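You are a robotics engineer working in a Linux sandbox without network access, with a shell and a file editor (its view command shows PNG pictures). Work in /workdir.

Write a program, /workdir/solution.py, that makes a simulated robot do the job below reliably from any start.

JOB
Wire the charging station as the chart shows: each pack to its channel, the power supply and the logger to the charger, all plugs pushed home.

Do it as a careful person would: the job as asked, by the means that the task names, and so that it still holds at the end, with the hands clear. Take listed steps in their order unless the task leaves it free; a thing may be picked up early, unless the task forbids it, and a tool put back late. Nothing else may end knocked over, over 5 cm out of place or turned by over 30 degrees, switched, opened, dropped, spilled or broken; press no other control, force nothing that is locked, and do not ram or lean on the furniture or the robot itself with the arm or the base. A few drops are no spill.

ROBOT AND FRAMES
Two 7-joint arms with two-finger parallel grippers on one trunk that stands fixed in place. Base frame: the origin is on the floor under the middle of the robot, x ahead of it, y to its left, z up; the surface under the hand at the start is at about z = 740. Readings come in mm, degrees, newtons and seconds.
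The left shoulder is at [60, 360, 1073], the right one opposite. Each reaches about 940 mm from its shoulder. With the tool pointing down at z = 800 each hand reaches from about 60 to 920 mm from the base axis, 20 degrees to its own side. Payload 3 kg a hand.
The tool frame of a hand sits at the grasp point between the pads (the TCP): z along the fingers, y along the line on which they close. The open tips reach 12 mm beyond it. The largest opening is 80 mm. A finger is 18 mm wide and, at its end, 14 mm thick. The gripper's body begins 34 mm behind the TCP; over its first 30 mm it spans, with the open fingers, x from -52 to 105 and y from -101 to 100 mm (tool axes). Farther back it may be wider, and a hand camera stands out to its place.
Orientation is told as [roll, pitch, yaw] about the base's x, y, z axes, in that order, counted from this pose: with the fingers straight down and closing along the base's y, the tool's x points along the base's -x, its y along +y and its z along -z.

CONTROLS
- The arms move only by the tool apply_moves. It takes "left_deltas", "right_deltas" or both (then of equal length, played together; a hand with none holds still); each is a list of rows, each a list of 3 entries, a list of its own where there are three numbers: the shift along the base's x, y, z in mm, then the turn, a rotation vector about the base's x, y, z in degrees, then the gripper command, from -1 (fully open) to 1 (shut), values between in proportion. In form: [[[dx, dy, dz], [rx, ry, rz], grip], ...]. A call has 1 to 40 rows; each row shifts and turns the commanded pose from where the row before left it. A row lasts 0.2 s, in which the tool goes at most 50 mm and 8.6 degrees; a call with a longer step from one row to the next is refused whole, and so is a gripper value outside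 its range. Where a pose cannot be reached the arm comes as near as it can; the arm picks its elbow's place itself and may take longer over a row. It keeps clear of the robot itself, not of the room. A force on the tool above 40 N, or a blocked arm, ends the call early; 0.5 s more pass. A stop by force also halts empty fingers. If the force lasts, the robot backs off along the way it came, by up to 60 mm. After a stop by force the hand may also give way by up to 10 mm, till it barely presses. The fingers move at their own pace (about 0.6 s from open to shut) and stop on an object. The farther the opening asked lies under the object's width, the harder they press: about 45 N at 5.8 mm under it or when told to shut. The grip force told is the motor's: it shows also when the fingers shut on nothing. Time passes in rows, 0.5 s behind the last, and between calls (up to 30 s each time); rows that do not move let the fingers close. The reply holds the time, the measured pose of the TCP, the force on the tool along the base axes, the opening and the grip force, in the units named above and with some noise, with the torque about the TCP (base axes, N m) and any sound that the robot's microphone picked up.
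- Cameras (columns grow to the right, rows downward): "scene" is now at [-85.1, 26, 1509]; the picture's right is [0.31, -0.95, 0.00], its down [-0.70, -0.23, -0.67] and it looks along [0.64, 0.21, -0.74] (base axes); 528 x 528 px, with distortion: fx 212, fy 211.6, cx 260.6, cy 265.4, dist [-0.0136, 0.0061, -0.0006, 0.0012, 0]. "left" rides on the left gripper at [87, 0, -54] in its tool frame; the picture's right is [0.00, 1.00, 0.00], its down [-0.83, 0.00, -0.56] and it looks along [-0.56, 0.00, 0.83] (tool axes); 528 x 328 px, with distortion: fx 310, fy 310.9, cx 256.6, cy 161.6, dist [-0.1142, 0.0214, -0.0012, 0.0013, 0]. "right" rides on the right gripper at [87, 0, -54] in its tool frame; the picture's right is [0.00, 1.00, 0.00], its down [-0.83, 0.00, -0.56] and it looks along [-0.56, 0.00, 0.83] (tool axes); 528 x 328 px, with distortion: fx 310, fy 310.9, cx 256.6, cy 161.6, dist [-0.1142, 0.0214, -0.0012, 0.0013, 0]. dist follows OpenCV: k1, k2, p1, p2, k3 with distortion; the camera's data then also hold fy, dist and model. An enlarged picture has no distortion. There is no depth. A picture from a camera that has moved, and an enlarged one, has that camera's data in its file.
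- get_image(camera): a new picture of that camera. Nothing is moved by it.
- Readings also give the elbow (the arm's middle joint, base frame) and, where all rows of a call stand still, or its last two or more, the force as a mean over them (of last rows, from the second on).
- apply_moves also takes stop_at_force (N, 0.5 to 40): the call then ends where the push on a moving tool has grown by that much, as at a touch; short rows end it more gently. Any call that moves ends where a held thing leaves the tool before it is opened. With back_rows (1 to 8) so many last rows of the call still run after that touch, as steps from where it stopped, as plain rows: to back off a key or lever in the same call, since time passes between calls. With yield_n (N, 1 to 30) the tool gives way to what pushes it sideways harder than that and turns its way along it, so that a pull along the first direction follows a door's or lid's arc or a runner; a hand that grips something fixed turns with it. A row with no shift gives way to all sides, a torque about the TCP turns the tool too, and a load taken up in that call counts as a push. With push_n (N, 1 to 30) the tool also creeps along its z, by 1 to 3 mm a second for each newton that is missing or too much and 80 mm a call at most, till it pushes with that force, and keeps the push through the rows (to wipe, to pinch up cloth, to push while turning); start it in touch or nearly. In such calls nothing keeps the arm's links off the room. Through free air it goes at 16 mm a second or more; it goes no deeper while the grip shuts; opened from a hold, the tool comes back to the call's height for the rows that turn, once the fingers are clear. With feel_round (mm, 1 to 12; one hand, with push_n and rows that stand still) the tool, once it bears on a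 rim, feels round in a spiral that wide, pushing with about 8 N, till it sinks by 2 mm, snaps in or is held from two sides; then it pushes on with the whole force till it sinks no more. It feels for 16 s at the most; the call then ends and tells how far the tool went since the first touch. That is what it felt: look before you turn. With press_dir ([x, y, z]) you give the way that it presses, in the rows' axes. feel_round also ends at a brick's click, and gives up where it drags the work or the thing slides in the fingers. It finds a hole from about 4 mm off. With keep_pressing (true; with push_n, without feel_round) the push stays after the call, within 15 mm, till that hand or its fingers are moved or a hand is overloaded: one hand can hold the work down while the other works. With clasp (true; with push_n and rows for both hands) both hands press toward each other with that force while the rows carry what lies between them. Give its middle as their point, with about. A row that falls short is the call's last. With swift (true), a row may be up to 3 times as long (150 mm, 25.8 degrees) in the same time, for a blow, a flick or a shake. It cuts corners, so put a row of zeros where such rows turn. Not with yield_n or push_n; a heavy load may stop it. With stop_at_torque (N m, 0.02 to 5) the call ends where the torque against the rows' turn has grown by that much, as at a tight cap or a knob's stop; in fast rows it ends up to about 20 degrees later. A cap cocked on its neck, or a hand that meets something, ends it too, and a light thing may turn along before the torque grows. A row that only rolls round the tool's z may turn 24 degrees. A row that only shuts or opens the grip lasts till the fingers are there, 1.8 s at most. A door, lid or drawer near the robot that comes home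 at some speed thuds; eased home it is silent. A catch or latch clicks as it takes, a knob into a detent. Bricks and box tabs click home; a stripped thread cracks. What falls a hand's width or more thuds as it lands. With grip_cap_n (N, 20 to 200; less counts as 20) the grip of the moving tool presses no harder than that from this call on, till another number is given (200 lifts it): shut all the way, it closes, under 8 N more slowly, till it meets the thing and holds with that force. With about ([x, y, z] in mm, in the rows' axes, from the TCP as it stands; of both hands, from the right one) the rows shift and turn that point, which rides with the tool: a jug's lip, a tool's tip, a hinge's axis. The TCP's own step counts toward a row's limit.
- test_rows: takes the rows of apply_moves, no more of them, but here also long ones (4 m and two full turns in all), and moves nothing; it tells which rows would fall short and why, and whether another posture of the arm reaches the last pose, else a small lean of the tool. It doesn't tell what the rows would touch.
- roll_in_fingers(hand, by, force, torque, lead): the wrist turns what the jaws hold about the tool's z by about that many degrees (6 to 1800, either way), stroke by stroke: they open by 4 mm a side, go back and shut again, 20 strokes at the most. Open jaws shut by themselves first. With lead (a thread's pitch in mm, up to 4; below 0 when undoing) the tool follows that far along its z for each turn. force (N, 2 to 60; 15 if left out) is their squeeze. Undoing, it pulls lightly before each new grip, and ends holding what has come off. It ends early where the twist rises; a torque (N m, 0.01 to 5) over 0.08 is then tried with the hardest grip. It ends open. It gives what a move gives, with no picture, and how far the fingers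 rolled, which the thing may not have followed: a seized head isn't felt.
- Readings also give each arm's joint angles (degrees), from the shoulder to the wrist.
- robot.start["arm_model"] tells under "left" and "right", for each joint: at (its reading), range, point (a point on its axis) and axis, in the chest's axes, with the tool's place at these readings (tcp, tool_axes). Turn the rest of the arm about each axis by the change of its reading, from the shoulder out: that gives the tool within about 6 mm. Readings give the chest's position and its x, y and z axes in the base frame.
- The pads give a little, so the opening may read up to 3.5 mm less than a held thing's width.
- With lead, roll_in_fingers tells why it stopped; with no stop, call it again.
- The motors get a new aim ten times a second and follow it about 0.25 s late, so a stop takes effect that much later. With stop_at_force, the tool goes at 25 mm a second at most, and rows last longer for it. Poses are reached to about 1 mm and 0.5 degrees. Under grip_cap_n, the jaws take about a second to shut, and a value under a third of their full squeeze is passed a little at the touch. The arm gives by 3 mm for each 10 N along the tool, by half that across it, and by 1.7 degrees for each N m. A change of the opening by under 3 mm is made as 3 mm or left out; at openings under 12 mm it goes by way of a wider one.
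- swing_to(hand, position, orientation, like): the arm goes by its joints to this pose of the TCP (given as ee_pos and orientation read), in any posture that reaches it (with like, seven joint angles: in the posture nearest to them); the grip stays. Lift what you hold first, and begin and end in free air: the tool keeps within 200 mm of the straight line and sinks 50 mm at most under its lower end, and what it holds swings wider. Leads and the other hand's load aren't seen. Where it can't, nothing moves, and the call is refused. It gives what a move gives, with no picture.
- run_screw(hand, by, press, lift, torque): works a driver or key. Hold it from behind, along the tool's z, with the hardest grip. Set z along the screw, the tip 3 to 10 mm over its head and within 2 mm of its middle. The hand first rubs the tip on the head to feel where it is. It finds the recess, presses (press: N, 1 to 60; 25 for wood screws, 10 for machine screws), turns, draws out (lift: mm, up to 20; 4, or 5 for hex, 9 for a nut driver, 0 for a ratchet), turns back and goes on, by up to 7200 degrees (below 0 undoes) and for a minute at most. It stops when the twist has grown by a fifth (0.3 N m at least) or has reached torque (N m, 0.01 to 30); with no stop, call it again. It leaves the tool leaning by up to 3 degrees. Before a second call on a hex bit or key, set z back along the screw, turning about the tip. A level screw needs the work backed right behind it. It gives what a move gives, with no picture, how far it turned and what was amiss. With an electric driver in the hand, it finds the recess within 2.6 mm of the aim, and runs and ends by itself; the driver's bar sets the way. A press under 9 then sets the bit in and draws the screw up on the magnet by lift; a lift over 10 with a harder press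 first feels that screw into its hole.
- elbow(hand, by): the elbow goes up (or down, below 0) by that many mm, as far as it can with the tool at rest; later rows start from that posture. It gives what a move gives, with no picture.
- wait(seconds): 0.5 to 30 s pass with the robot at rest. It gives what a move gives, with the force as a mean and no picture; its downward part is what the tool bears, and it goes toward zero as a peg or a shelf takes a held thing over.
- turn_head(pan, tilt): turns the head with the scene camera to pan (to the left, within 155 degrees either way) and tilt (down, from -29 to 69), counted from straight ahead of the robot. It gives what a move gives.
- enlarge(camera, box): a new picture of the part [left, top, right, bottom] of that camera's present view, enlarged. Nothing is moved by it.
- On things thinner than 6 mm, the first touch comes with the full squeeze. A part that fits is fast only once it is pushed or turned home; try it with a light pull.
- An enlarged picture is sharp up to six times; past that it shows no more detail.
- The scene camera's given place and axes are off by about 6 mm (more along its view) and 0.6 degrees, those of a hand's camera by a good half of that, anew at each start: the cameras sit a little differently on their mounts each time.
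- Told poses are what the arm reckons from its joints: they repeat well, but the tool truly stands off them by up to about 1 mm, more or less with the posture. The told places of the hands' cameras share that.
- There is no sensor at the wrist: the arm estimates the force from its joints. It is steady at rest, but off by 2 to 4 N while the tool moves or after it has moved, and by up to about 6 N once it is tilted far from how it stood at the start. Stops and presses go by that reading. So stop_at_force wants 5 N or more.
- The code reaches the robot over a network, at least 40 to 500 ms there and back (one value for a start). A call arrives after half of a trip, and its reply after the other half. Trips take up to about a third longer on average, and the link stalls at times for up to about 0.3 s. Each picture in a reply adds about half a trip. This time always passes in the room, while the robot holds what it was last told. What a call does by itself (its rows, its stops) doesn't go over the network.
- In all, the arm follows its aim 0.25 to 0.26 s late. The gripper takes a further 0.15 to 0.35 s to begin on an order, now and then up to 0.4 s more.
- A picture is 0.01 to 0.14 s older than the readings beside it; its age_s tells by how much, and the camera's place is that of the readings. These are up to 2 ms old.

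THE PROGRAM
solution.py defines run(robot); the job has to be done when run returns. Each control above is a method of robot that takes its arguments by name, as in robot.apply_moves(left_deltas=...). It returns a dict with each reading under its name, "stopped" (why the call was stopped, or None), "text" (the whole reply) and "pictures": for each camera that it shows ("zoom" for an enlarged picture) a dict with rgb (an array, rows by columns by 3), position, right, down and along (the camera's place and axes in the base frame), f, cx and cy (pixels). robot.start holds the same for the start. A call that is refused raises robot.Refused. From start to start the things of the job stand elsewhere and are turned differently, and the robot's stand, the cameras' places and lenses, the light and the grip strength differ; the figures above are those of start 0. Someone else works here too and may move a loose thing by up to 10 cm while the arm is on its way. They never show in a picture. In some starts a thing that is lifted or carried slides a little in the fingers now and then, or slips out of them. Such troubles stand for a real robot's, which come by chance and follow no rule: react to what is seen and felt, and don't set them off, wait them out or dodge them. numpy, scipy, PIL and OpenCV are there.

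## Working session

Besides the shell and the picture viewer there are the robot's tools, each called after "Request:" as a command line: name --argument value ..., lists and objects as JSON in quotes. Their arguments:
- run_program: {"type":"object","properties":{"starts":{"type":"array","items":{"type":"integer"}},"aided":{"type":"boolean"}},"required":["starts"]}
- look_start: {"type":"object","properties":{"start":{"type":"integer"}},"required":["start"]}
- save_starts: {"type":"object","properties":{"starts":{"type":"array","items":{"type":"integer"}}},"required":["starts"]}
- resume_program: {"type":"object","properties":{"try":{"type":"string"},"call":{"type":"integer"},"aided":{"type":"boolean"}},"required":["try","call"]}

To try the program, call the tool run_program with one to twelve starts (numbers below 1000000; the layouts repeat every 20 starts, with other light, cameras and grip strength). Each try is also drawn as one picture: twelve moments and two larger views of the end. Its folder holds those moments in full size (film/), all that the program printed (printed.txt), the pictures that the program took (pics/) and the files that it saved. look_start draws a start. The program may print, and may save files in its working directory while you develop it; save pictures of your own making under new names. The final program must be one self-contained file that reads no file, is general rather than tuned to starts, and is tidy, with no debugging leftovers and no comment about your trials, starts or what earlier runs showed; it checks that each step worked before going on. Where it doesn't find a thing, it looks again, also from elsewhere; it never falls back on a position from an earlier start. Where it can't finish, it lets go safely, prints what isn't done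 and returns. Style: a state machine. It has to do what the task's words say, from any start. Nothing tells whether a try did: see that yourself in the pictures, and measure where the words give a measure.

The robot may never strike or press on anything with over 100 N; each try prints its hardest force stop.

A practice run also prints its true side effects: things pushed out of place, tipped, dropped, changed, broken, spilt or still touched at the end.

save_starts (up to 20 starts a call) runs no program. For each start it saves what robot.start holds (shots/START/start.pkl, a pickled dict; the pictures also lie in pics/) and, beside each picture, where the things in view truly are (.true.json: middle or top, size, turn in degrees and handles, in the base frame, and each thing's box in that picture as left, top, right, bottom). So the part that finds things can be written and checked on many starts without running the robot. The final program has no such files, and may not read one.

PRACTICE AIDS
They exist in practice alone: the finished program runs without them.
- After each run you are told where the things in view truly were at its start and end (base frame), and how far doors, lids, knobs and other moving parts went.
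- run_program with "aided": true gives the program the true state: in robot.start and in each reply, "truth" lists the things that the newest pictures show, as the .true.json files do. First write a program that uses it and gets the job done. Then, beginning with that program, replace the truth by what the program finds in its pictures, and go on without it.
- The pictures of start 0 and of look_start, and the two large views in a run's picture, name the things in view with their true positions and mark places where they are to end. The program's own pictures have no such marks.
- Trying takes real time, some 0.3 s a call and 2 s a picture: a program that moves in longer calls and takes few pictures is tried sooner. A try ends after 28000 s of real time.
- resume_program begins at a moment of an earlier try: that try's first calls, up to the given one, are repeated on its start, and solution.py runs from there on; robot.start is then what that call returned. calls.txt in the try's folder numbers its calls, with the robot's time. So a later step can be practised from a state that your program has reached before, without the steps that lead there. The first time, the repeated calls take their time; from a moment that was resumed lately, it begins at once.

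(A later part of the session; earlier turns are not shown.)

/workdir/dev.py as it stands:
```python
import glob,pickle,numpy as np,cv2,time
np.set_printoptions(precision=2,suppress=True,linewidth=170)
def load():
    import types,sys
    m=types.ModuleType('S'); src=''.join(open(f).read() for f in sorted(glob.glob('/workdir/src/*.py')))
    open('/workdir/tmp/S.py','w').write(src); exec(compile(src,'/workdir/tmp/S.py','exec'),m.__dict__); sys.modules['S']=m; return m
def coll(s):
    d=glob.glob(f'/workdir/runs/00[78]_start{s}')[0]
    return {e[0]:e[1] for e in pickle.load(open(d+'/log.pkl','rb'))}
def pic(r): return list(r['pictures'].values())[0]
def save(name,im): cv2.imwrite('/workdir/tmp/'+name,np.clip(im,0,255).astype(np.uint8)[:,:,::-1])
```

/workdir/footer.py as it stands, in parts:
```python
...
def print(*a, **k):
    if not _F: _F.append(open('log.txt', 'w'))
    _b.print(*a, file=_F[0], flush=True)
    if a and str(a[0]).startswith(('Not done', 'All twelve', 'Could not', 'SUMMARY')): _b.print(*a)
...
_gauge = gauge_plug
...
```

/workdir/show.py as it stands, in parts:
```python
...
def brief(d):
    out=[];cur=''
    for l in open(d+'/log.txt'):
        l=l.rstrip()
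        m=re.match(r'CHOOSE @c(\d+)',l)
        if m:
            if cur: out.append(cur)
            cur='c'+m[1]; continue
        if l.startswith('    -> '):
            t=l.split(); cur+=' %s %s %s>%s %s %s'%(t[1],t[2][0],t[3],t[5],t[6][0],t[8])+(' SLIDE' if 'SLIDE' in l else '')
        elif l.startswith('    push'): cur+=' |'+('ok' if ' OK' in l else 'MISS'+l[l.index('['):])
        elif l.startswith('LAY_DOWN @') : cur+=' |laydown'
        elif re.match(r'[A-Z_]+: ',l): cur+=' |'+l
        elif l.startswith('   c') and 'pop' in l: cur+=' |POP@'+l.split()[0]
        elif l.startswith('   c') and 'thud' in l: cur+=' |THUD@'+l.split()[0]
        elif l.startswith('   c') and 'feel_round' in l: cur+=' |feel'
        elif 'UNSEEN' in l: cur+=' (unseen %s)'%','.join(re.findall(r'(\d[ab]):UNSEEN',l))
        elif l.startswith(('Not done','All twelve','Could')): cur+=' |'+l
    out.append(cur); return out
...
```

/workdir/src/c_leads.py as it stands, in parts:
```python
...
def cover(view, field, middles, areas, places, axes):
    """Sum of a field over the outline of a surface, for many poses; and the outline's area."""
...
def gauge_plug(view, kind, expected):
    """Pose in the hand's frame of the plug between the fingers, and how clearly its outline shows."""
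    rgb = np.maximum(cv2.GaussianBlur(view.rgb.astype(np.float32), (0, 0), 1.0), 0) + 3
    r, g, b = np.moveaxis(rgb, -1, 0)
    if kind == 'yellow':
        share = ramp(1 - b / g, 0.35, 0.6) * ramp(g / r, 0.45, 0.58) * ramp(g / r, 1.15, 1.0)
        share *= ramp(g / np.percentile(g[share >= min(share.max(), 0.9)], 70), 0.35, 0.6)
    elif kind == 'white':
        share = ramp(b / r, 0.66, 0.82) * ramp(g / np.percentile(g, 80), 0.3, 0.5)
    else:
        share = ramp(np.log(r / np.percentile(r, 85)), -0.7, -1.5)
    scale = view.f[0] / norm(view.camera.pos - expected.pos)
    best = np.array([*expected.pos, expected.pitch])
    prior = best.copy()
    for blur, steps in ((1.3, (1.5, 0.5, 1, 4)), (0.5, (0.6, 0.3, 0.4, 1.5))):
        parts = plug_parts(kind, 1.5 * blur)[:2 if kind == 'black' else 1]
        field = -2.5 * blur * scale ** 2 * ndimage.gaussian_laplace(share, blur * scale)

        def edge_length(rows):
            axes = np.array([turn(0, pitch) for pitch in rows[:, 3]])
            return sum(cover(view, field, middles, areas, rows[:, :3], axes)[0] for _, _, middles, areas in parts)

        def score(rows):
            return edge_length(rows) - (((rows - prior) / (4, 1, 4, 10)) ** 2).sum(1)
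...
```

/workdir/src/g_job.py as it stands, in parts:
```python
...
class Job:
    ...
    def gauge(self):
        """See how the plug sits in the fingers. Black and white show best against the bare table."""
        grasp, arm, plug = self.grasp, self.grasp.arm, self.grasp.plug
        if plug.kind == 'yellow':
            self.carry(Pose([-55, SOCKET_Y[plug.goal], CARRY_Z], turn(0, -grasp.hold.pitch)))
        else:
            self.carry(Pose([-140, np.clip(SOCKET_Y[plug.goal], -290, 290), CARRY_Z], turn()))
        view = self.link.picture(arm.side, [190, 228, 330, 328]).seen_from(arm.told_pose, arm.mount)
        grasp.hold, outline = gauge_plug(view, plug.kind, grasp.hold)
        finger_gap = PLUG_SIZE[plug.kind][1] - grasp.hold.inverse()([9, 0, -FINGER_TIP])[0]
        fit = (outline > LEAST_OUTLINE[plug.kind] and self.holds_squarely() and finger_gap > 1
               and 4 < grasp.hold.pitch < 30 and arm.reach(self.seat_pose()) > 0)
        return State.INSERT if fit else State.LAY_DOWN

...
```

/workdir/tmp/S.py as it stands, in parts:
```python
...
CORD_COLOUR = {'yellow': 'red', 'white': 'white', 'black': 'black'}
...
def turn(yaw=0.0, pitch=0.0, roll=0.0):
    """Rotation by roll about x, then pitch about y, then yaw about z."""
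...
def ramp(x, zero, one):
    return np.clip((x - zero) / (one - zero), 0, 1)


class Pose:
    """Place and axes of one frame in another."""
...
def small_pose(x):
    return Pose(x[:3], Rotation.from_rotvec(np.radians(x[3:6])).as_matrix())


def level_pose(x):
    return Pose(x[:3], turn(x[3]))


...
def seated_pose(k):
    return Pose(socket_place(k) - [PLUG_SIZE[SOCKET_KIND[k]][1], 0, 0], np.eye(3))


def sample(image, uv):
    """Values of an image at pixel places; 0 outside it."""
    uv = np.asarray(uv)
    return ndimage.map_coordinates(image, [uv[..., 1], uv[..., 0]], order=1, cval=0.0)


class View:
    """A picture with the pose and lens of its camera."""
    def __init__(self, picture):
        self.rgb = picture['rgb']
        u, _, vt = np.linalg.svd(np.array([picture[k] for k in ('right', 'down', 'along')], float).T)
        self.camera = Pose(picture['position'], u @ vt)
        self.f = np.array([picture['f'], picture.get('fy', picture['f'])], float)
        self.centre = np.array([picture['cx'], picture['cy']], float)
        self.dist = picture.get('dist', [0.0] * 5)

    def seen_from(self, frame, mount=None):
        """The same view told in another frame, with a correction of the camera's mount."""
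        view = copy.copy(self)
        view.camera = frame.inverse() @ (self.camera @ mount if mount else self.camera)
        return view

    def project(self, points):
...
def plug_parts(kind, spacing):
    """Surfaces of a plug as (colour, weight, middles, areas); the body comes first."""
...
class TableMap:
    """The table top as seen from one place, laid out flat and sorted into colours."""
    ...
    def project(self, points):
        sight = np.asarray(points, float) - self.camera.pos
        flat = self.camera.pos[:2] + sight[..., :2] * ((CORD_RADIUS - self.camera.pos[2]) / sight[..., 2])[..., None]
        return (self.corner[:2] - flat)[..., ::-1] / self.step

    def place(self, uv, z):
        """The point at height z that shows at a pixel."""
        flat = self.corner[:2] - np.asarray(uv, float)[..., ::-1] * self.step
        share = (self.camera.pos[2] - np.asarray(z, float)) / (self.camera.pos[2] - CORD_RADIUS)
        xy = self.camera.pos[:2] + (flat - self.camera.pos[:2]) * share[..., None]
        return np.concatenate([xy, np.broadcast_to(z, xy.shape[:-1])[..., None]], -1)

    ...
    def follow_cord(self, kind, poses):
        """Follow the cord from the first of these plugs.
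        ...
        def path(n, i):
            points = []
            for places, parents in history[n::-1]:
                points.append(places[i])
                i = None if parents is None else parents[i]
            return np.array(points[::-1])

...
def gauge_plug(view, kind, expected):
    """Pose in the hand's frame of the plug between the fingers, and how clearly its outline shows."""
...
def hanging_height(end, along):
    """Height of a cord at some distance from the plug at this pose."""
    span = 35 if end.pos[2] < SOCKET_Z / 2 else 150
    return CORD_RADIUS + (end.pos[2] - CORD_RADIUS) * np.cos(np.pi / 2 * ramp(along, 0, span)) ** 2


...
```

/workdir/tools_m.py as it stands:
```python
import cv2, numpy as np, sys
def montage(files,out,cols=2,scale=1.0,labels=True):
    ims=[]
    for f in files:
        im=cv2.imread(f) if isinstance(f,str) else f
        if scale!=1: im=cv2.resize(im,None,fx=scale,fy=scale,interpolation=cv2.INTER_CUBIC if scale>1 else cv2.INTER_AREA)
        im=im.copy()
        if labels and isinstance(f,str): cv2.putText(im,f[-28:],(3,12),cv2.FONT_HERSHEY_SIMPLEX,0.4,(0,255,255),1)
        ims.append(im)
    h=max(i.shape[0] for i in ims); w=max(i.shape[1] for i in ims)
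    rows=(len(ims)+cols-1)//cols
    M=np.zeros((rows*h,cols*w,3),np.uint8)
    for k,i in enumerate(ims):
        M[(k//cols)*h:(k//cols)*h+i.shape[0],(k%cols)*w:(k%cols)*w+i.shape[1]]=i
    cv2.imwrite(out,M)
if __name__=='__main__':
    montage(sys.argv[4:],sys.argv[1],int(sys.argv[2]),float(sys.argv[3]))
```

```bash
cd /workdir; cat >> dev.py <<'E'
import json
def picfile(f):
    p=json.load(open(f[:-4]+'.json')); p['rgb']=cv2.imread(f)[:,:,::-1].copy(); return p
E
cat > t9.py <<'E'
from dev import *
S=load()
d='runs/012_start50/pics/'
fr=S.level_pose([681.1,122.3,740.6,-0.28]); mt=S.small_pose(np.array([0,1.7,2,-.67,-.12,.11]))
fl=S.level_pose([700.4,125.2,740,0.04]); ml=S.small_pose(np.array([1.5,-2.6,-3,-.55,.09,-.15]))
vs=[S.View(picfile(d+f'{n}_zoom.png')).seen_from(fr,mt) for n in (232,233)]
T=S.TableMap(vs,(-380,20),(-480,450),1.0)
hv=S.View(picfile(d+'235_left.png')).seen_from(fl,ml); print(hv.camera.pos,T.camera.pos)
H=S.TableMap([hv],(-380,60),(-480,450),1.0)
rows=[]
for kind,a,b in (('white',8,11),('yellow',6,10),('yellow',10,6),('yellow',1,5),('yellow',5,1),('black',0,3)):
    st,res=T.follow_cord(kind,[S.seated_pose(a),S.seated_pose(b)]); path=res[0][1][:50]
    Z=np.arange(-10,50.)
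    sc=np.array([S.sample(H.classes[S.CORD_COLOUR[kind]],H.project(T.place(path,np.full(len(path),z)))) for z in Z])
    zs=(sc**3*Z[:,None]).sum(0)/((sc**3).sum(0)+1e-6)
    print(kind,a,[(int(T.place(path[i],zs[i])[0]),int(zs[i])) for i in range(0,50,4)])
    rows.append(cv2.resize(sc[::-1]*255,None,fx=8,fy=2,interpolation=cv2.INTER_LINEAR))
print([int(S.hanging_height(S.seated_pose(0),4.*i)) for i in range(0,50,4)])
im=np.vstack([np.hstack(rows[:3]),np.hstack(rows[3:])]); im[[98,99,218,219]]=128
save('m.png',np.dstack([im]*3))
E
python3 t9.py
```

```text
[-298.62  130.99  369.67] [-763.61 -110.52  764.88]
white 8 [(-37, 34), (-50, 32), (-65, 32), (-78, 30), (-90, 27), (-103, 25), (-114, 22), (-127, 21), (-141, 22), (-150, 17), (-161, 13), (-173, 11), (-188, 14)]
yellow 6 [(-36, 33), (-52, 34), (-65, 32), (-75, 28), (-85, 24), (-97, 21), (-111, 21), (-119, 17), (-131, 16), (-140, 12), (-150, 7), (-164, 7), (-186, 17)]
yellow 10 [(-35, 32), (-50, 31), (-62, 28), (-74, 26), (-86, 22), (-98, 21), (-111, 19), (-111, 3), (-127, 6), (-146, 12), (-162, 16), (-180, 24), (-192, 23)]
yellow 1 [(-36, 33), (-54, 36), (-72, 39), (-86, 38), (-96, 34), (-95, 17), (-110, 19), (-115, 11), (-122, 5), (-133, 4), (-144, 6), (-165, 19), (-168, 7)]
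yellow 5 [(-35, 32), (-48, 30), (-63, 29), (-77, 28), (-90, 26), (-101, 21), (-113, 18), (-126, 17), (-136, 14), (-146, 11), (-150, 1), (-167, 9), (-182, 18)]
black 0 [(-35, 32), (-48, 30), (-50, 16), (-63, 14), (-79, 17), (-88, 10), (-100, 7), (-113, 7), (-127, 10), (-140, 10), (-150, 5), (-159, 0), (-172, -1)]
[32, 31, 28, 25, 20, 15, 10, 6, 3, 2, 2, 2, 2]
```

View /workdir/tmp/m.png

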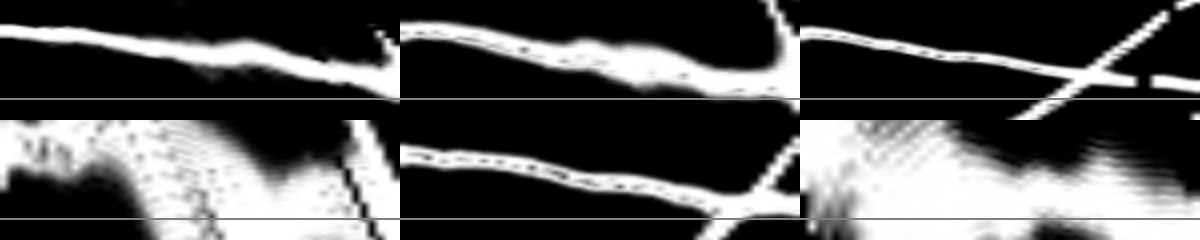

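```bash
cd /workdir; cat > t10.py <<'E'
from dev import *
import re,sys
from tools_m import montage
S=load()
ims=[];n=0
for d in sorted(glob.glob('runs/012_start*')):
    L=open(d+'/log.txt').read().split('\n')
    G=[];mount={};hand='l'
    for l in L:
        m=re.match(r'   c\d+ t\S+ ([lr]) ',l)
        if m: hand=m[1]
        m=re.search(r'mount \[(.*?)\] \[(.*?)\] pads 4',l)
        if m: mount[hand]=S.small_pose(np.r_[np.array(m[1].split(),float),np.array(m[2].split(),float)/10])
        m=re.match(r'    gauge (\w+) exp \[(.*?)\] (\S+) got \[(.*?)\] (\S+) q (\S+)(.*)',l)
        if m: G.append((m,mount[hand]))
    F=[f for f in sorted(glob.glob(d+'/pics/*_zoom.png'),key=lambda f:int(f.split('/')[-1].split('_')[0])) if cv2.imread(f).shape[0]*1.3<cv2.imread(f).shape[1]<cv2.imread(f).shape[0]*1.5 and json.load(open(f[:-4]+'.json'))['position'][2]<1000]
    assert len(F)==len(G),(len(F),len(G))
    ref=picfile(d+'/pics/000_left.png')
    for f,(m,mt) in zip(F,G):
        if m[1]!='yellow': continue
        v=S.View(picfile(f)); a=np.radians(34.0)
        v.camera=S.Pose([-87,0,54],np.array([[0,1,0],[np.cos(a),0,np.sin(a)],[np.sin(a),0,-np.cos(a)]]).T)@mt
        p,q=S.gauge_plug(v,'yellow',S.Pose(np.array(m[2].split(),float),S.turn(0,float(m[3]))))
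        print(n,f[9:],'old',m[4],m[5],m[6],m[7],'| new',p.pos,'%.1f q %.1f'%(p.pitch,q))
        im=np.ascontiguousarray(np.clip(v.rgb*1.3,0,255).astype(np.uint8))
        for c,w,mm,aa in S.plug_parts('yellow',0.5)[:2]: cv2.polylines(im,[cv2.convexHull(np.round(v.project(p(mm))).astype(np.int32))],True,(0,255,255),1)
        cv2.putText(im,str(n),(110,20),0,0.7,(255,255,255),2); ims.append(im[:,100:-100,::-1]); n+=1
montage(ims,'tmp/m.png',9,0.75)
E
python3 - <<'E'
import cv2,glob,json,numpy as np
for f in ('232','310'):
    im=cv2.imread(f'/workdir/runs/012_start40/d{f}_gauge.jpg')[:,:,::-1]/1.4; h,w,_=im.shape
    for y in range(60,h,16): print(y,im[y-2:y+2,w//2+20:w//2+40].mean((0,1)).round(),end=' ')
    print()
E
python3 t10.py | cut -c1-170
```

```text
60 [22. 59. 71.] 76 [93. 64.  7.] 92 [86. 60.  6.] 108 [82. 57.  5.] 124 [80. 57.  5.] 140 [83. 57.  6.] 156 [83. 57.  5.] 172 [83. 56.  4.] 188 [71. 50.  4.] 204 [78. 64. 39.] 220 [82. 69. 42.] 236 [94. 82. 51.] 252 [15. 33. 64.] 268 [ 54.  78. 117.] 284 [ 52.  77. 121.] 300 [ 32.  58. 109.] 316 [173. 174. 163.] 
60 [81. 54.  6.] 76 [59. 40.  5.] 92 [48. 39. 13.] 108 [44. 39. 13.] 124 [46. 41. 13.] 140 [61. 50. 14.] 156 [64. 41.  3.] 172 [63. 40.  3.] 188 [67. 45.  4.] 204 [78. 61. 34.] 220 [78. 64. 37.] 236 [91. 75. 42.] 252 [14. 39.  6.] 268 [15. 45. 11.] 284 [24. 62. 20.] 300 [63. 99. 57.] 316 [158. 155. 138.] Traceback (most recent call last):
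  File "/workdir/t10.py", line 17, in <module>
    assert len(F)==len(G),(len(F),len(G))
           ^^^^^^^^^^^^^^
AssertionError: (0, 12)
```

View /workdir/tmp/m.png

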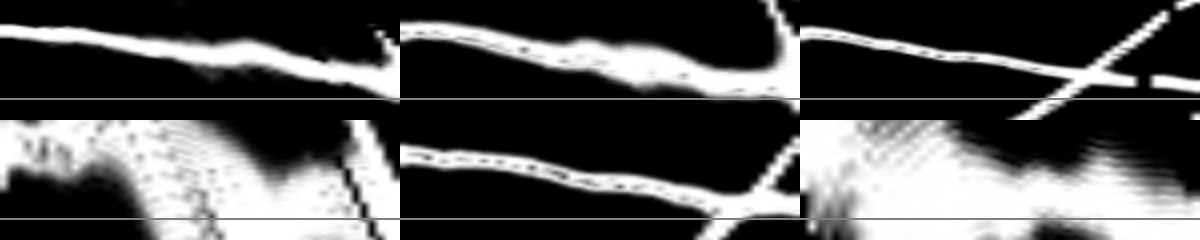

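```bash
cd /workdir; python3 - <<'E'
import re
s=open('t10.py').read()
s=re.sub(r"if cv2.imread\(f\).shape\[0\]\*1.3.*<1000\]","if abs(json.load(open(f[:-4]+'.json'))['cx']-264)<60 and json.load(open(f[:-4]+'.json'))['position'][2]<1000 and json.load(open(f[:-4]+'.json'))['f']>700]",s)
open('t10.py','w').write(s)
s=open('src/c_leads.py').read()
s=s.replace("share = ramp(1 - b / g, 0.35, 0.6) *","share = ramp(1 - b / g, 0.2, 0.36) *")
open('src/c_leads.py','w').write(s)
E
python3 t10.py | sed 's/pics.//; s/_zoom.png//' | cut -c1-170
```

```text
0 start40/035 old   6.3   0.1 -10.5 14.5 52.2  err [ 0.4  0.7 -0.2] pitch -0.5 90 | new [  4.95  -0.5  -10.25] 14.1 q 44.9
1 start40/111 old  4.6  0.  -9.6 13.4 51.2  err [-0.3  0.1  0.5] pitch -1.3 92 | new [ 3.48 -0.57 -9.45] 13.7 q 50.9
2 start40/126 old   5.3   0.3 -10.  15.1 50.3  err [ 0.4  0.6 -0.2] pitch 0.2 90 | new [  4.53  -0.5  -10.  ] 15.0 q 41.8
3 start40/202 old  1.8  0.1 -7.3 30.2 44.4  err [-0.1  1.   0.2] pitch 15.3 72 | new [-1.35  0.45 -7.3 ] 31.8 q 46.4
4 start40/249 old  12.1   0.3 -13.7 13.0 54.5  err [ 4.5  0.2 -1.4] pitch -1.9 89 | new [ 12.02  -0.5  -10.5 ] -3.8 q 46.4
5 start40/273 old   1.5  -0.3 -11.8 32.4 42.8  err [-0.9  0.2 -3.6] pitch 17.5 83 | new [ 0.6   0.25 -9.35] 22.1 q 50.6
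6 start40/356 old   2.1  -0.1 -11.9 33.4 43.1  err [-0.7  0.8 -3.5] pitch 18.3 84 | new [ 2.28 -0.5  -8.95] 22.0 q 52.0
7 start40/369 old   3.4  -0.2 -10.3 14.5 49.0  err [-0.5  0.2 -0.1] pitch -0.7 90 | new [  1.55   0.38 -10.85] 14.5 q 51.1
8 start42/042 old   4.2   0.6 -10.8 9.6 48.3  err [0.3 0.2 0.3] pitch -5.4 91 | new [  3.25   0.82 -11.1 ] 3.7 q 46.9
9 start42/107 old   1.7   0.  -12.6 12.0 43.4  err [-0.9  0.7 -0.9] pitch -3.0 89 | new [  3.43   0.2  -14.15] 14.0 q 46.3
10 start42/121 old   2.9  -0.1 -14.8 9.9 37.5  err [-0.5  0.3  1. ] pitch -5.2 90 | new [  2.6    0.93 -14.5 ] 9.0 q 36.9
11 start42/136 old  3.5  0.4 -9.9 14.2 50.9  err [-0.7  0.1  1.4] pitch -1.1 91 | new [ 2.95  0.93 -9.4 ] 13.6 q 48.2
12 start42/150 old   3.7   0.  -11.4 15.8 50.1  err [ 0.8 -0.2 -0.8] pitch 0.5 90 | new [  3.72   0.12 -11.8 ] 15.6 q 51.5
13 start45/035 old   5.3  -0.3 -10.3 14.0 51.2  err [ 0.2 -0.2  0.4] pitch -1.1 91 | new [  4.57  -0.9  -10.05] 14.4 q 50.1
14 start45/070 old  11.9   0.2 -14.6 11.0 49.8  err [ 4.6  0.  -1.9] pitch -4.0 91 | new [ 10.18  -0.5  -15.2 ] 10.6 q 53.5
15 start45/086 old  5.2 -0.1 -9.8 15.0 51.4  err [0.5 0.  0.5] pitch -0.2 90 | new [ 4.3  -0.95 -9.95] 15.0 q 49.8
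16 start45/102 old  4.  -0.6 -9.7 15.4 48.2  err [-0.2 -1.   0.5] pitch 0.4 90 | new [  3.6   -0.95 -10.  ] 15.6 q 50.6
17 start45/116 old  4.2 -0.2 -9.8 16.0 44.8  err [ 0.5 -0.5  0.4] pitch 0.8 90 | new [  3.32  -0.82 -10.1 ] 15.6 q 51.3
18 start45/131 old   4.9   0.1 -11.5 15.9 51.8  err [ 1.1 -0.3 -0.7] pitch 0.9 89 | new [  2.45  -0.7  -11.75] 15.6 q 51.4
19 start45/146 old   0.9  -0.1 -12.4 22.0 51.5  err [-0.5 -0.3  0.8] pitch 1.0 89 | new [  0.15  -0.82 -12.3 ] 22.0 q 49.3
20 start45/272 old  4.4  0.5 -9.6 15.6 51.0  err [0.2 0.4 0.4] pitch 0.7 89 | new [ 3.85 -0.82 -9.55] 15.6 q 50.7
21 start50/035 old   5.7  -0.2 -11.4 15.4 49.4  err [-0.  -0.2 -0.5] pitch 0.1 91 | new [  3.98   0.62 -11.7 ] 14.7 q 52.0
22 start50/071 old   5.3  -0.2 -11.1 14.4 51.5  err [ 0.2 -0.3 -0.2] pitch -0.6 91 | new [  3.68  -0.38 -11.  ] 14.7 q 51.8
23 start50/119 old   4.3   0.3 -12.1 20.6 44.8  err [-0.2 -0.1  0.6] pitch -0.6 91 | new [  2.67   0.62 -12.4 ] 20.4 q 51.6
24 start50/145 old   3.    0.2 -11.1 20.6 53.7  err [ 0.4  0.8 -0.1] pitch -0.4 90 | new [  1.65  -0.38 -10.6 ] 20.6 q 52.3
25 start50/159 old   5.6   0.4 -11.5 15.8 51.7  err [ 0.5  0.2 -0.4] pitch 0.8 90 | new [  4.4   -0.38 -11.25] 15.4 q 53.3
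26 start50/172 old  5.1  0.2 -9.9 15.7 50.2  err [0.2 0.6 0.2] pitch 0.6 89 | new [  3.77  -0.2  -10.05] 15.8 q 50.1
27 start50/224 old   5.1   0.1 -11.5 15.1 53.0  err [ 0.6  0.6 -0.5] pitch 0.3 90 | new [  3.97  -0.33 -11.2 ] 15.1 q 50.4
28 start50/341 old   5.8   0.4 -13.1 20.0 52.1  err [ 1.3  0.9 -0.4] pitch -0.9 90 | new [  3.95  -0.25 -12.5 ] 20.1 q 50.2
```

View /workdir/tmp/m.png

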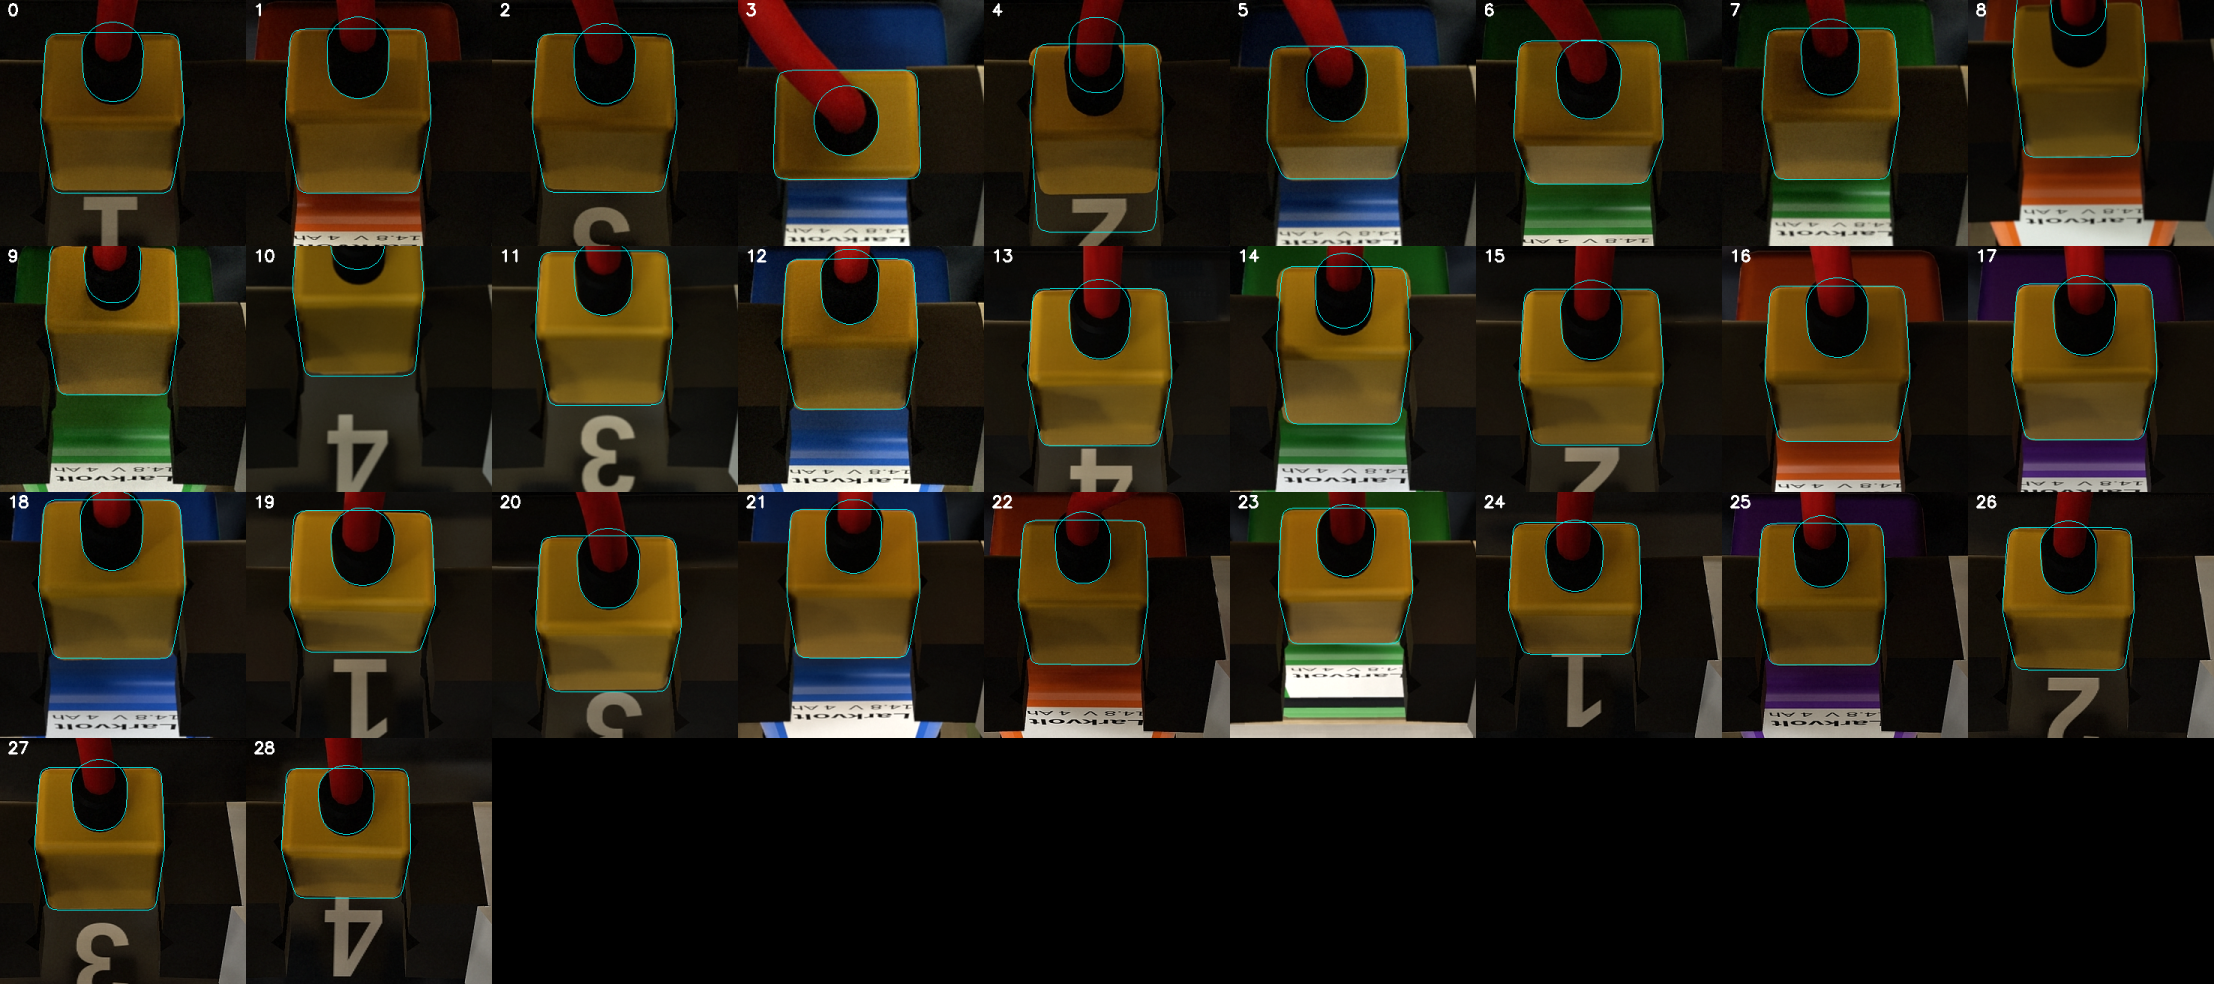

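```bash
cd /workdir; python3 - <<'E'
def sub(f,a,b):
    s=open(f).read(); assert s.count(a)==1,(f,a,s.count(a)); open(f,'w').write(s.replace(a,b))
f='src/c_leads.py'
sub(f,"ramp(1 - b / g, 0.2, 0.36) *","ramp(1 - b / g, 0.27, 0.42) *")
sub(f,"[:2 if kind == 'black' else 1]","[:2]")
sub(f,"""            return sum(cover(view, field, middles, areas, rows[:, :3], axes)[0] for _, _, middles, areas in parts)
""","""            return sum(cover(view, field, middles, areas, rows[:, :3], axes)[0] * (1 if colour == kind else -1)
                       for colour, _, middles, areas in parts)
""")
sub('src/g_job.py','[190, 228, 330, 328]','[185, 208, 335, 328]')
E
python3 t10.py | sed 's/pics.//; s/_zoom.png//' | cut -c1-170 | awk 'NR==1||NR==4||NR==5||NR==6||NR==7||NR==9||NR==10||NR==11||NR==15||NR==13||NR==20||NR==24||NR==29'
```

```text
0 start40/035 old   6.3   0.1 -10.5 14.5 52.2  err [ 0.4  0.7 -0.2] pitch -0.5 90 | new [ 4.27 -0.5  -9.9 ] 15.4 q 68.7
3 start40/202 old  1.8  0.1 -7.3 30.2 44.4  err [-0.1  1.   0.2] pitch 15.3 72 | new [-1.12  0.45 -7.55] 32.1 q 62.0
4 start40/249 old  12.1   0.3 -13.7 13.0 54.5  err [ 4.5  0.2 -1.4] pitch -1.9 89 | new [  8.42  -0.62 -11.65] 15.4 q 58.7
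5 start40/273 old   1.5  -0.3 -11.8 32.4 42.8  err [-0.9  0.2 -3.6] pitch 17.5 83 | new [ 0.6  0.2 -9.4] 22.2 q 64.0
6 start40/356 old   2.1  -0.1 -11.9 33.4 43.1  err [-0.7  0.8 -3.5] pitch 18.3 84 | new [ 2.13 -0.5  -8.85] 22.0 q 72.3
8 start42/042 old   4.2   0.6 -10.8 9.6 48.3  err [0.3 0.2 0.3] pitch -5.4 91 | new [ 3.17  0.88 -9.9 ] 13.6 q 69.7
9 start42/107 old   1.7   0.  -12.6 12.0 43.4  err [-0.9  0.7 -0.9] pitch -3.0 89 | new [  2.45   0.25 -13.2 ] 16.2 q 64.5
10 start42/121 old   2.9  -0.1 -14.8 9.9 37.5  err [-0.5  0.3  1. ] pitch -5.2 90 | new [  2.68   1.   -14.05] 14.3 q 49.9
12 start42/150 old   3.7   0.  -11.4 15.8 50.1  err [ 0.8 -0.2 -0.8] pitch 0.5 90 | new [  3.87   0.12 -11.9 ] 15.6 q 72.6
14 start45/070 old  11.9   0.2 -14.6 11.0 49.8  err [ 4.6  0.  -1.9] pitch -4.0 91 | new [  7.85  -0.5  -13.6 ] 13.0 q 66.6
19 start45/146 old   0.9  -0.1 -12.4 22.0 51.5  err [-0.5 -0.3  0.8] pitch 1.0 89 | new [  0.15  -0.75 -12.3 ] 22.0 q 72.8
23 start50/119 old   4.3   0.3 -12.1 20.6 44.8  err [-0.2 -0.1  0.6] pitch -0.6 91 | new [  2.3   0.7 -12.1] 20.6 q 72.1
28 start50/341 old   5.8   0.4 -13.1 20.0 52.1  err [ 1.3  0.9 -0.4] pitch -0.9 90 | new [  3.5  -0.2 -12.2] 20.6 q 71.8
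```

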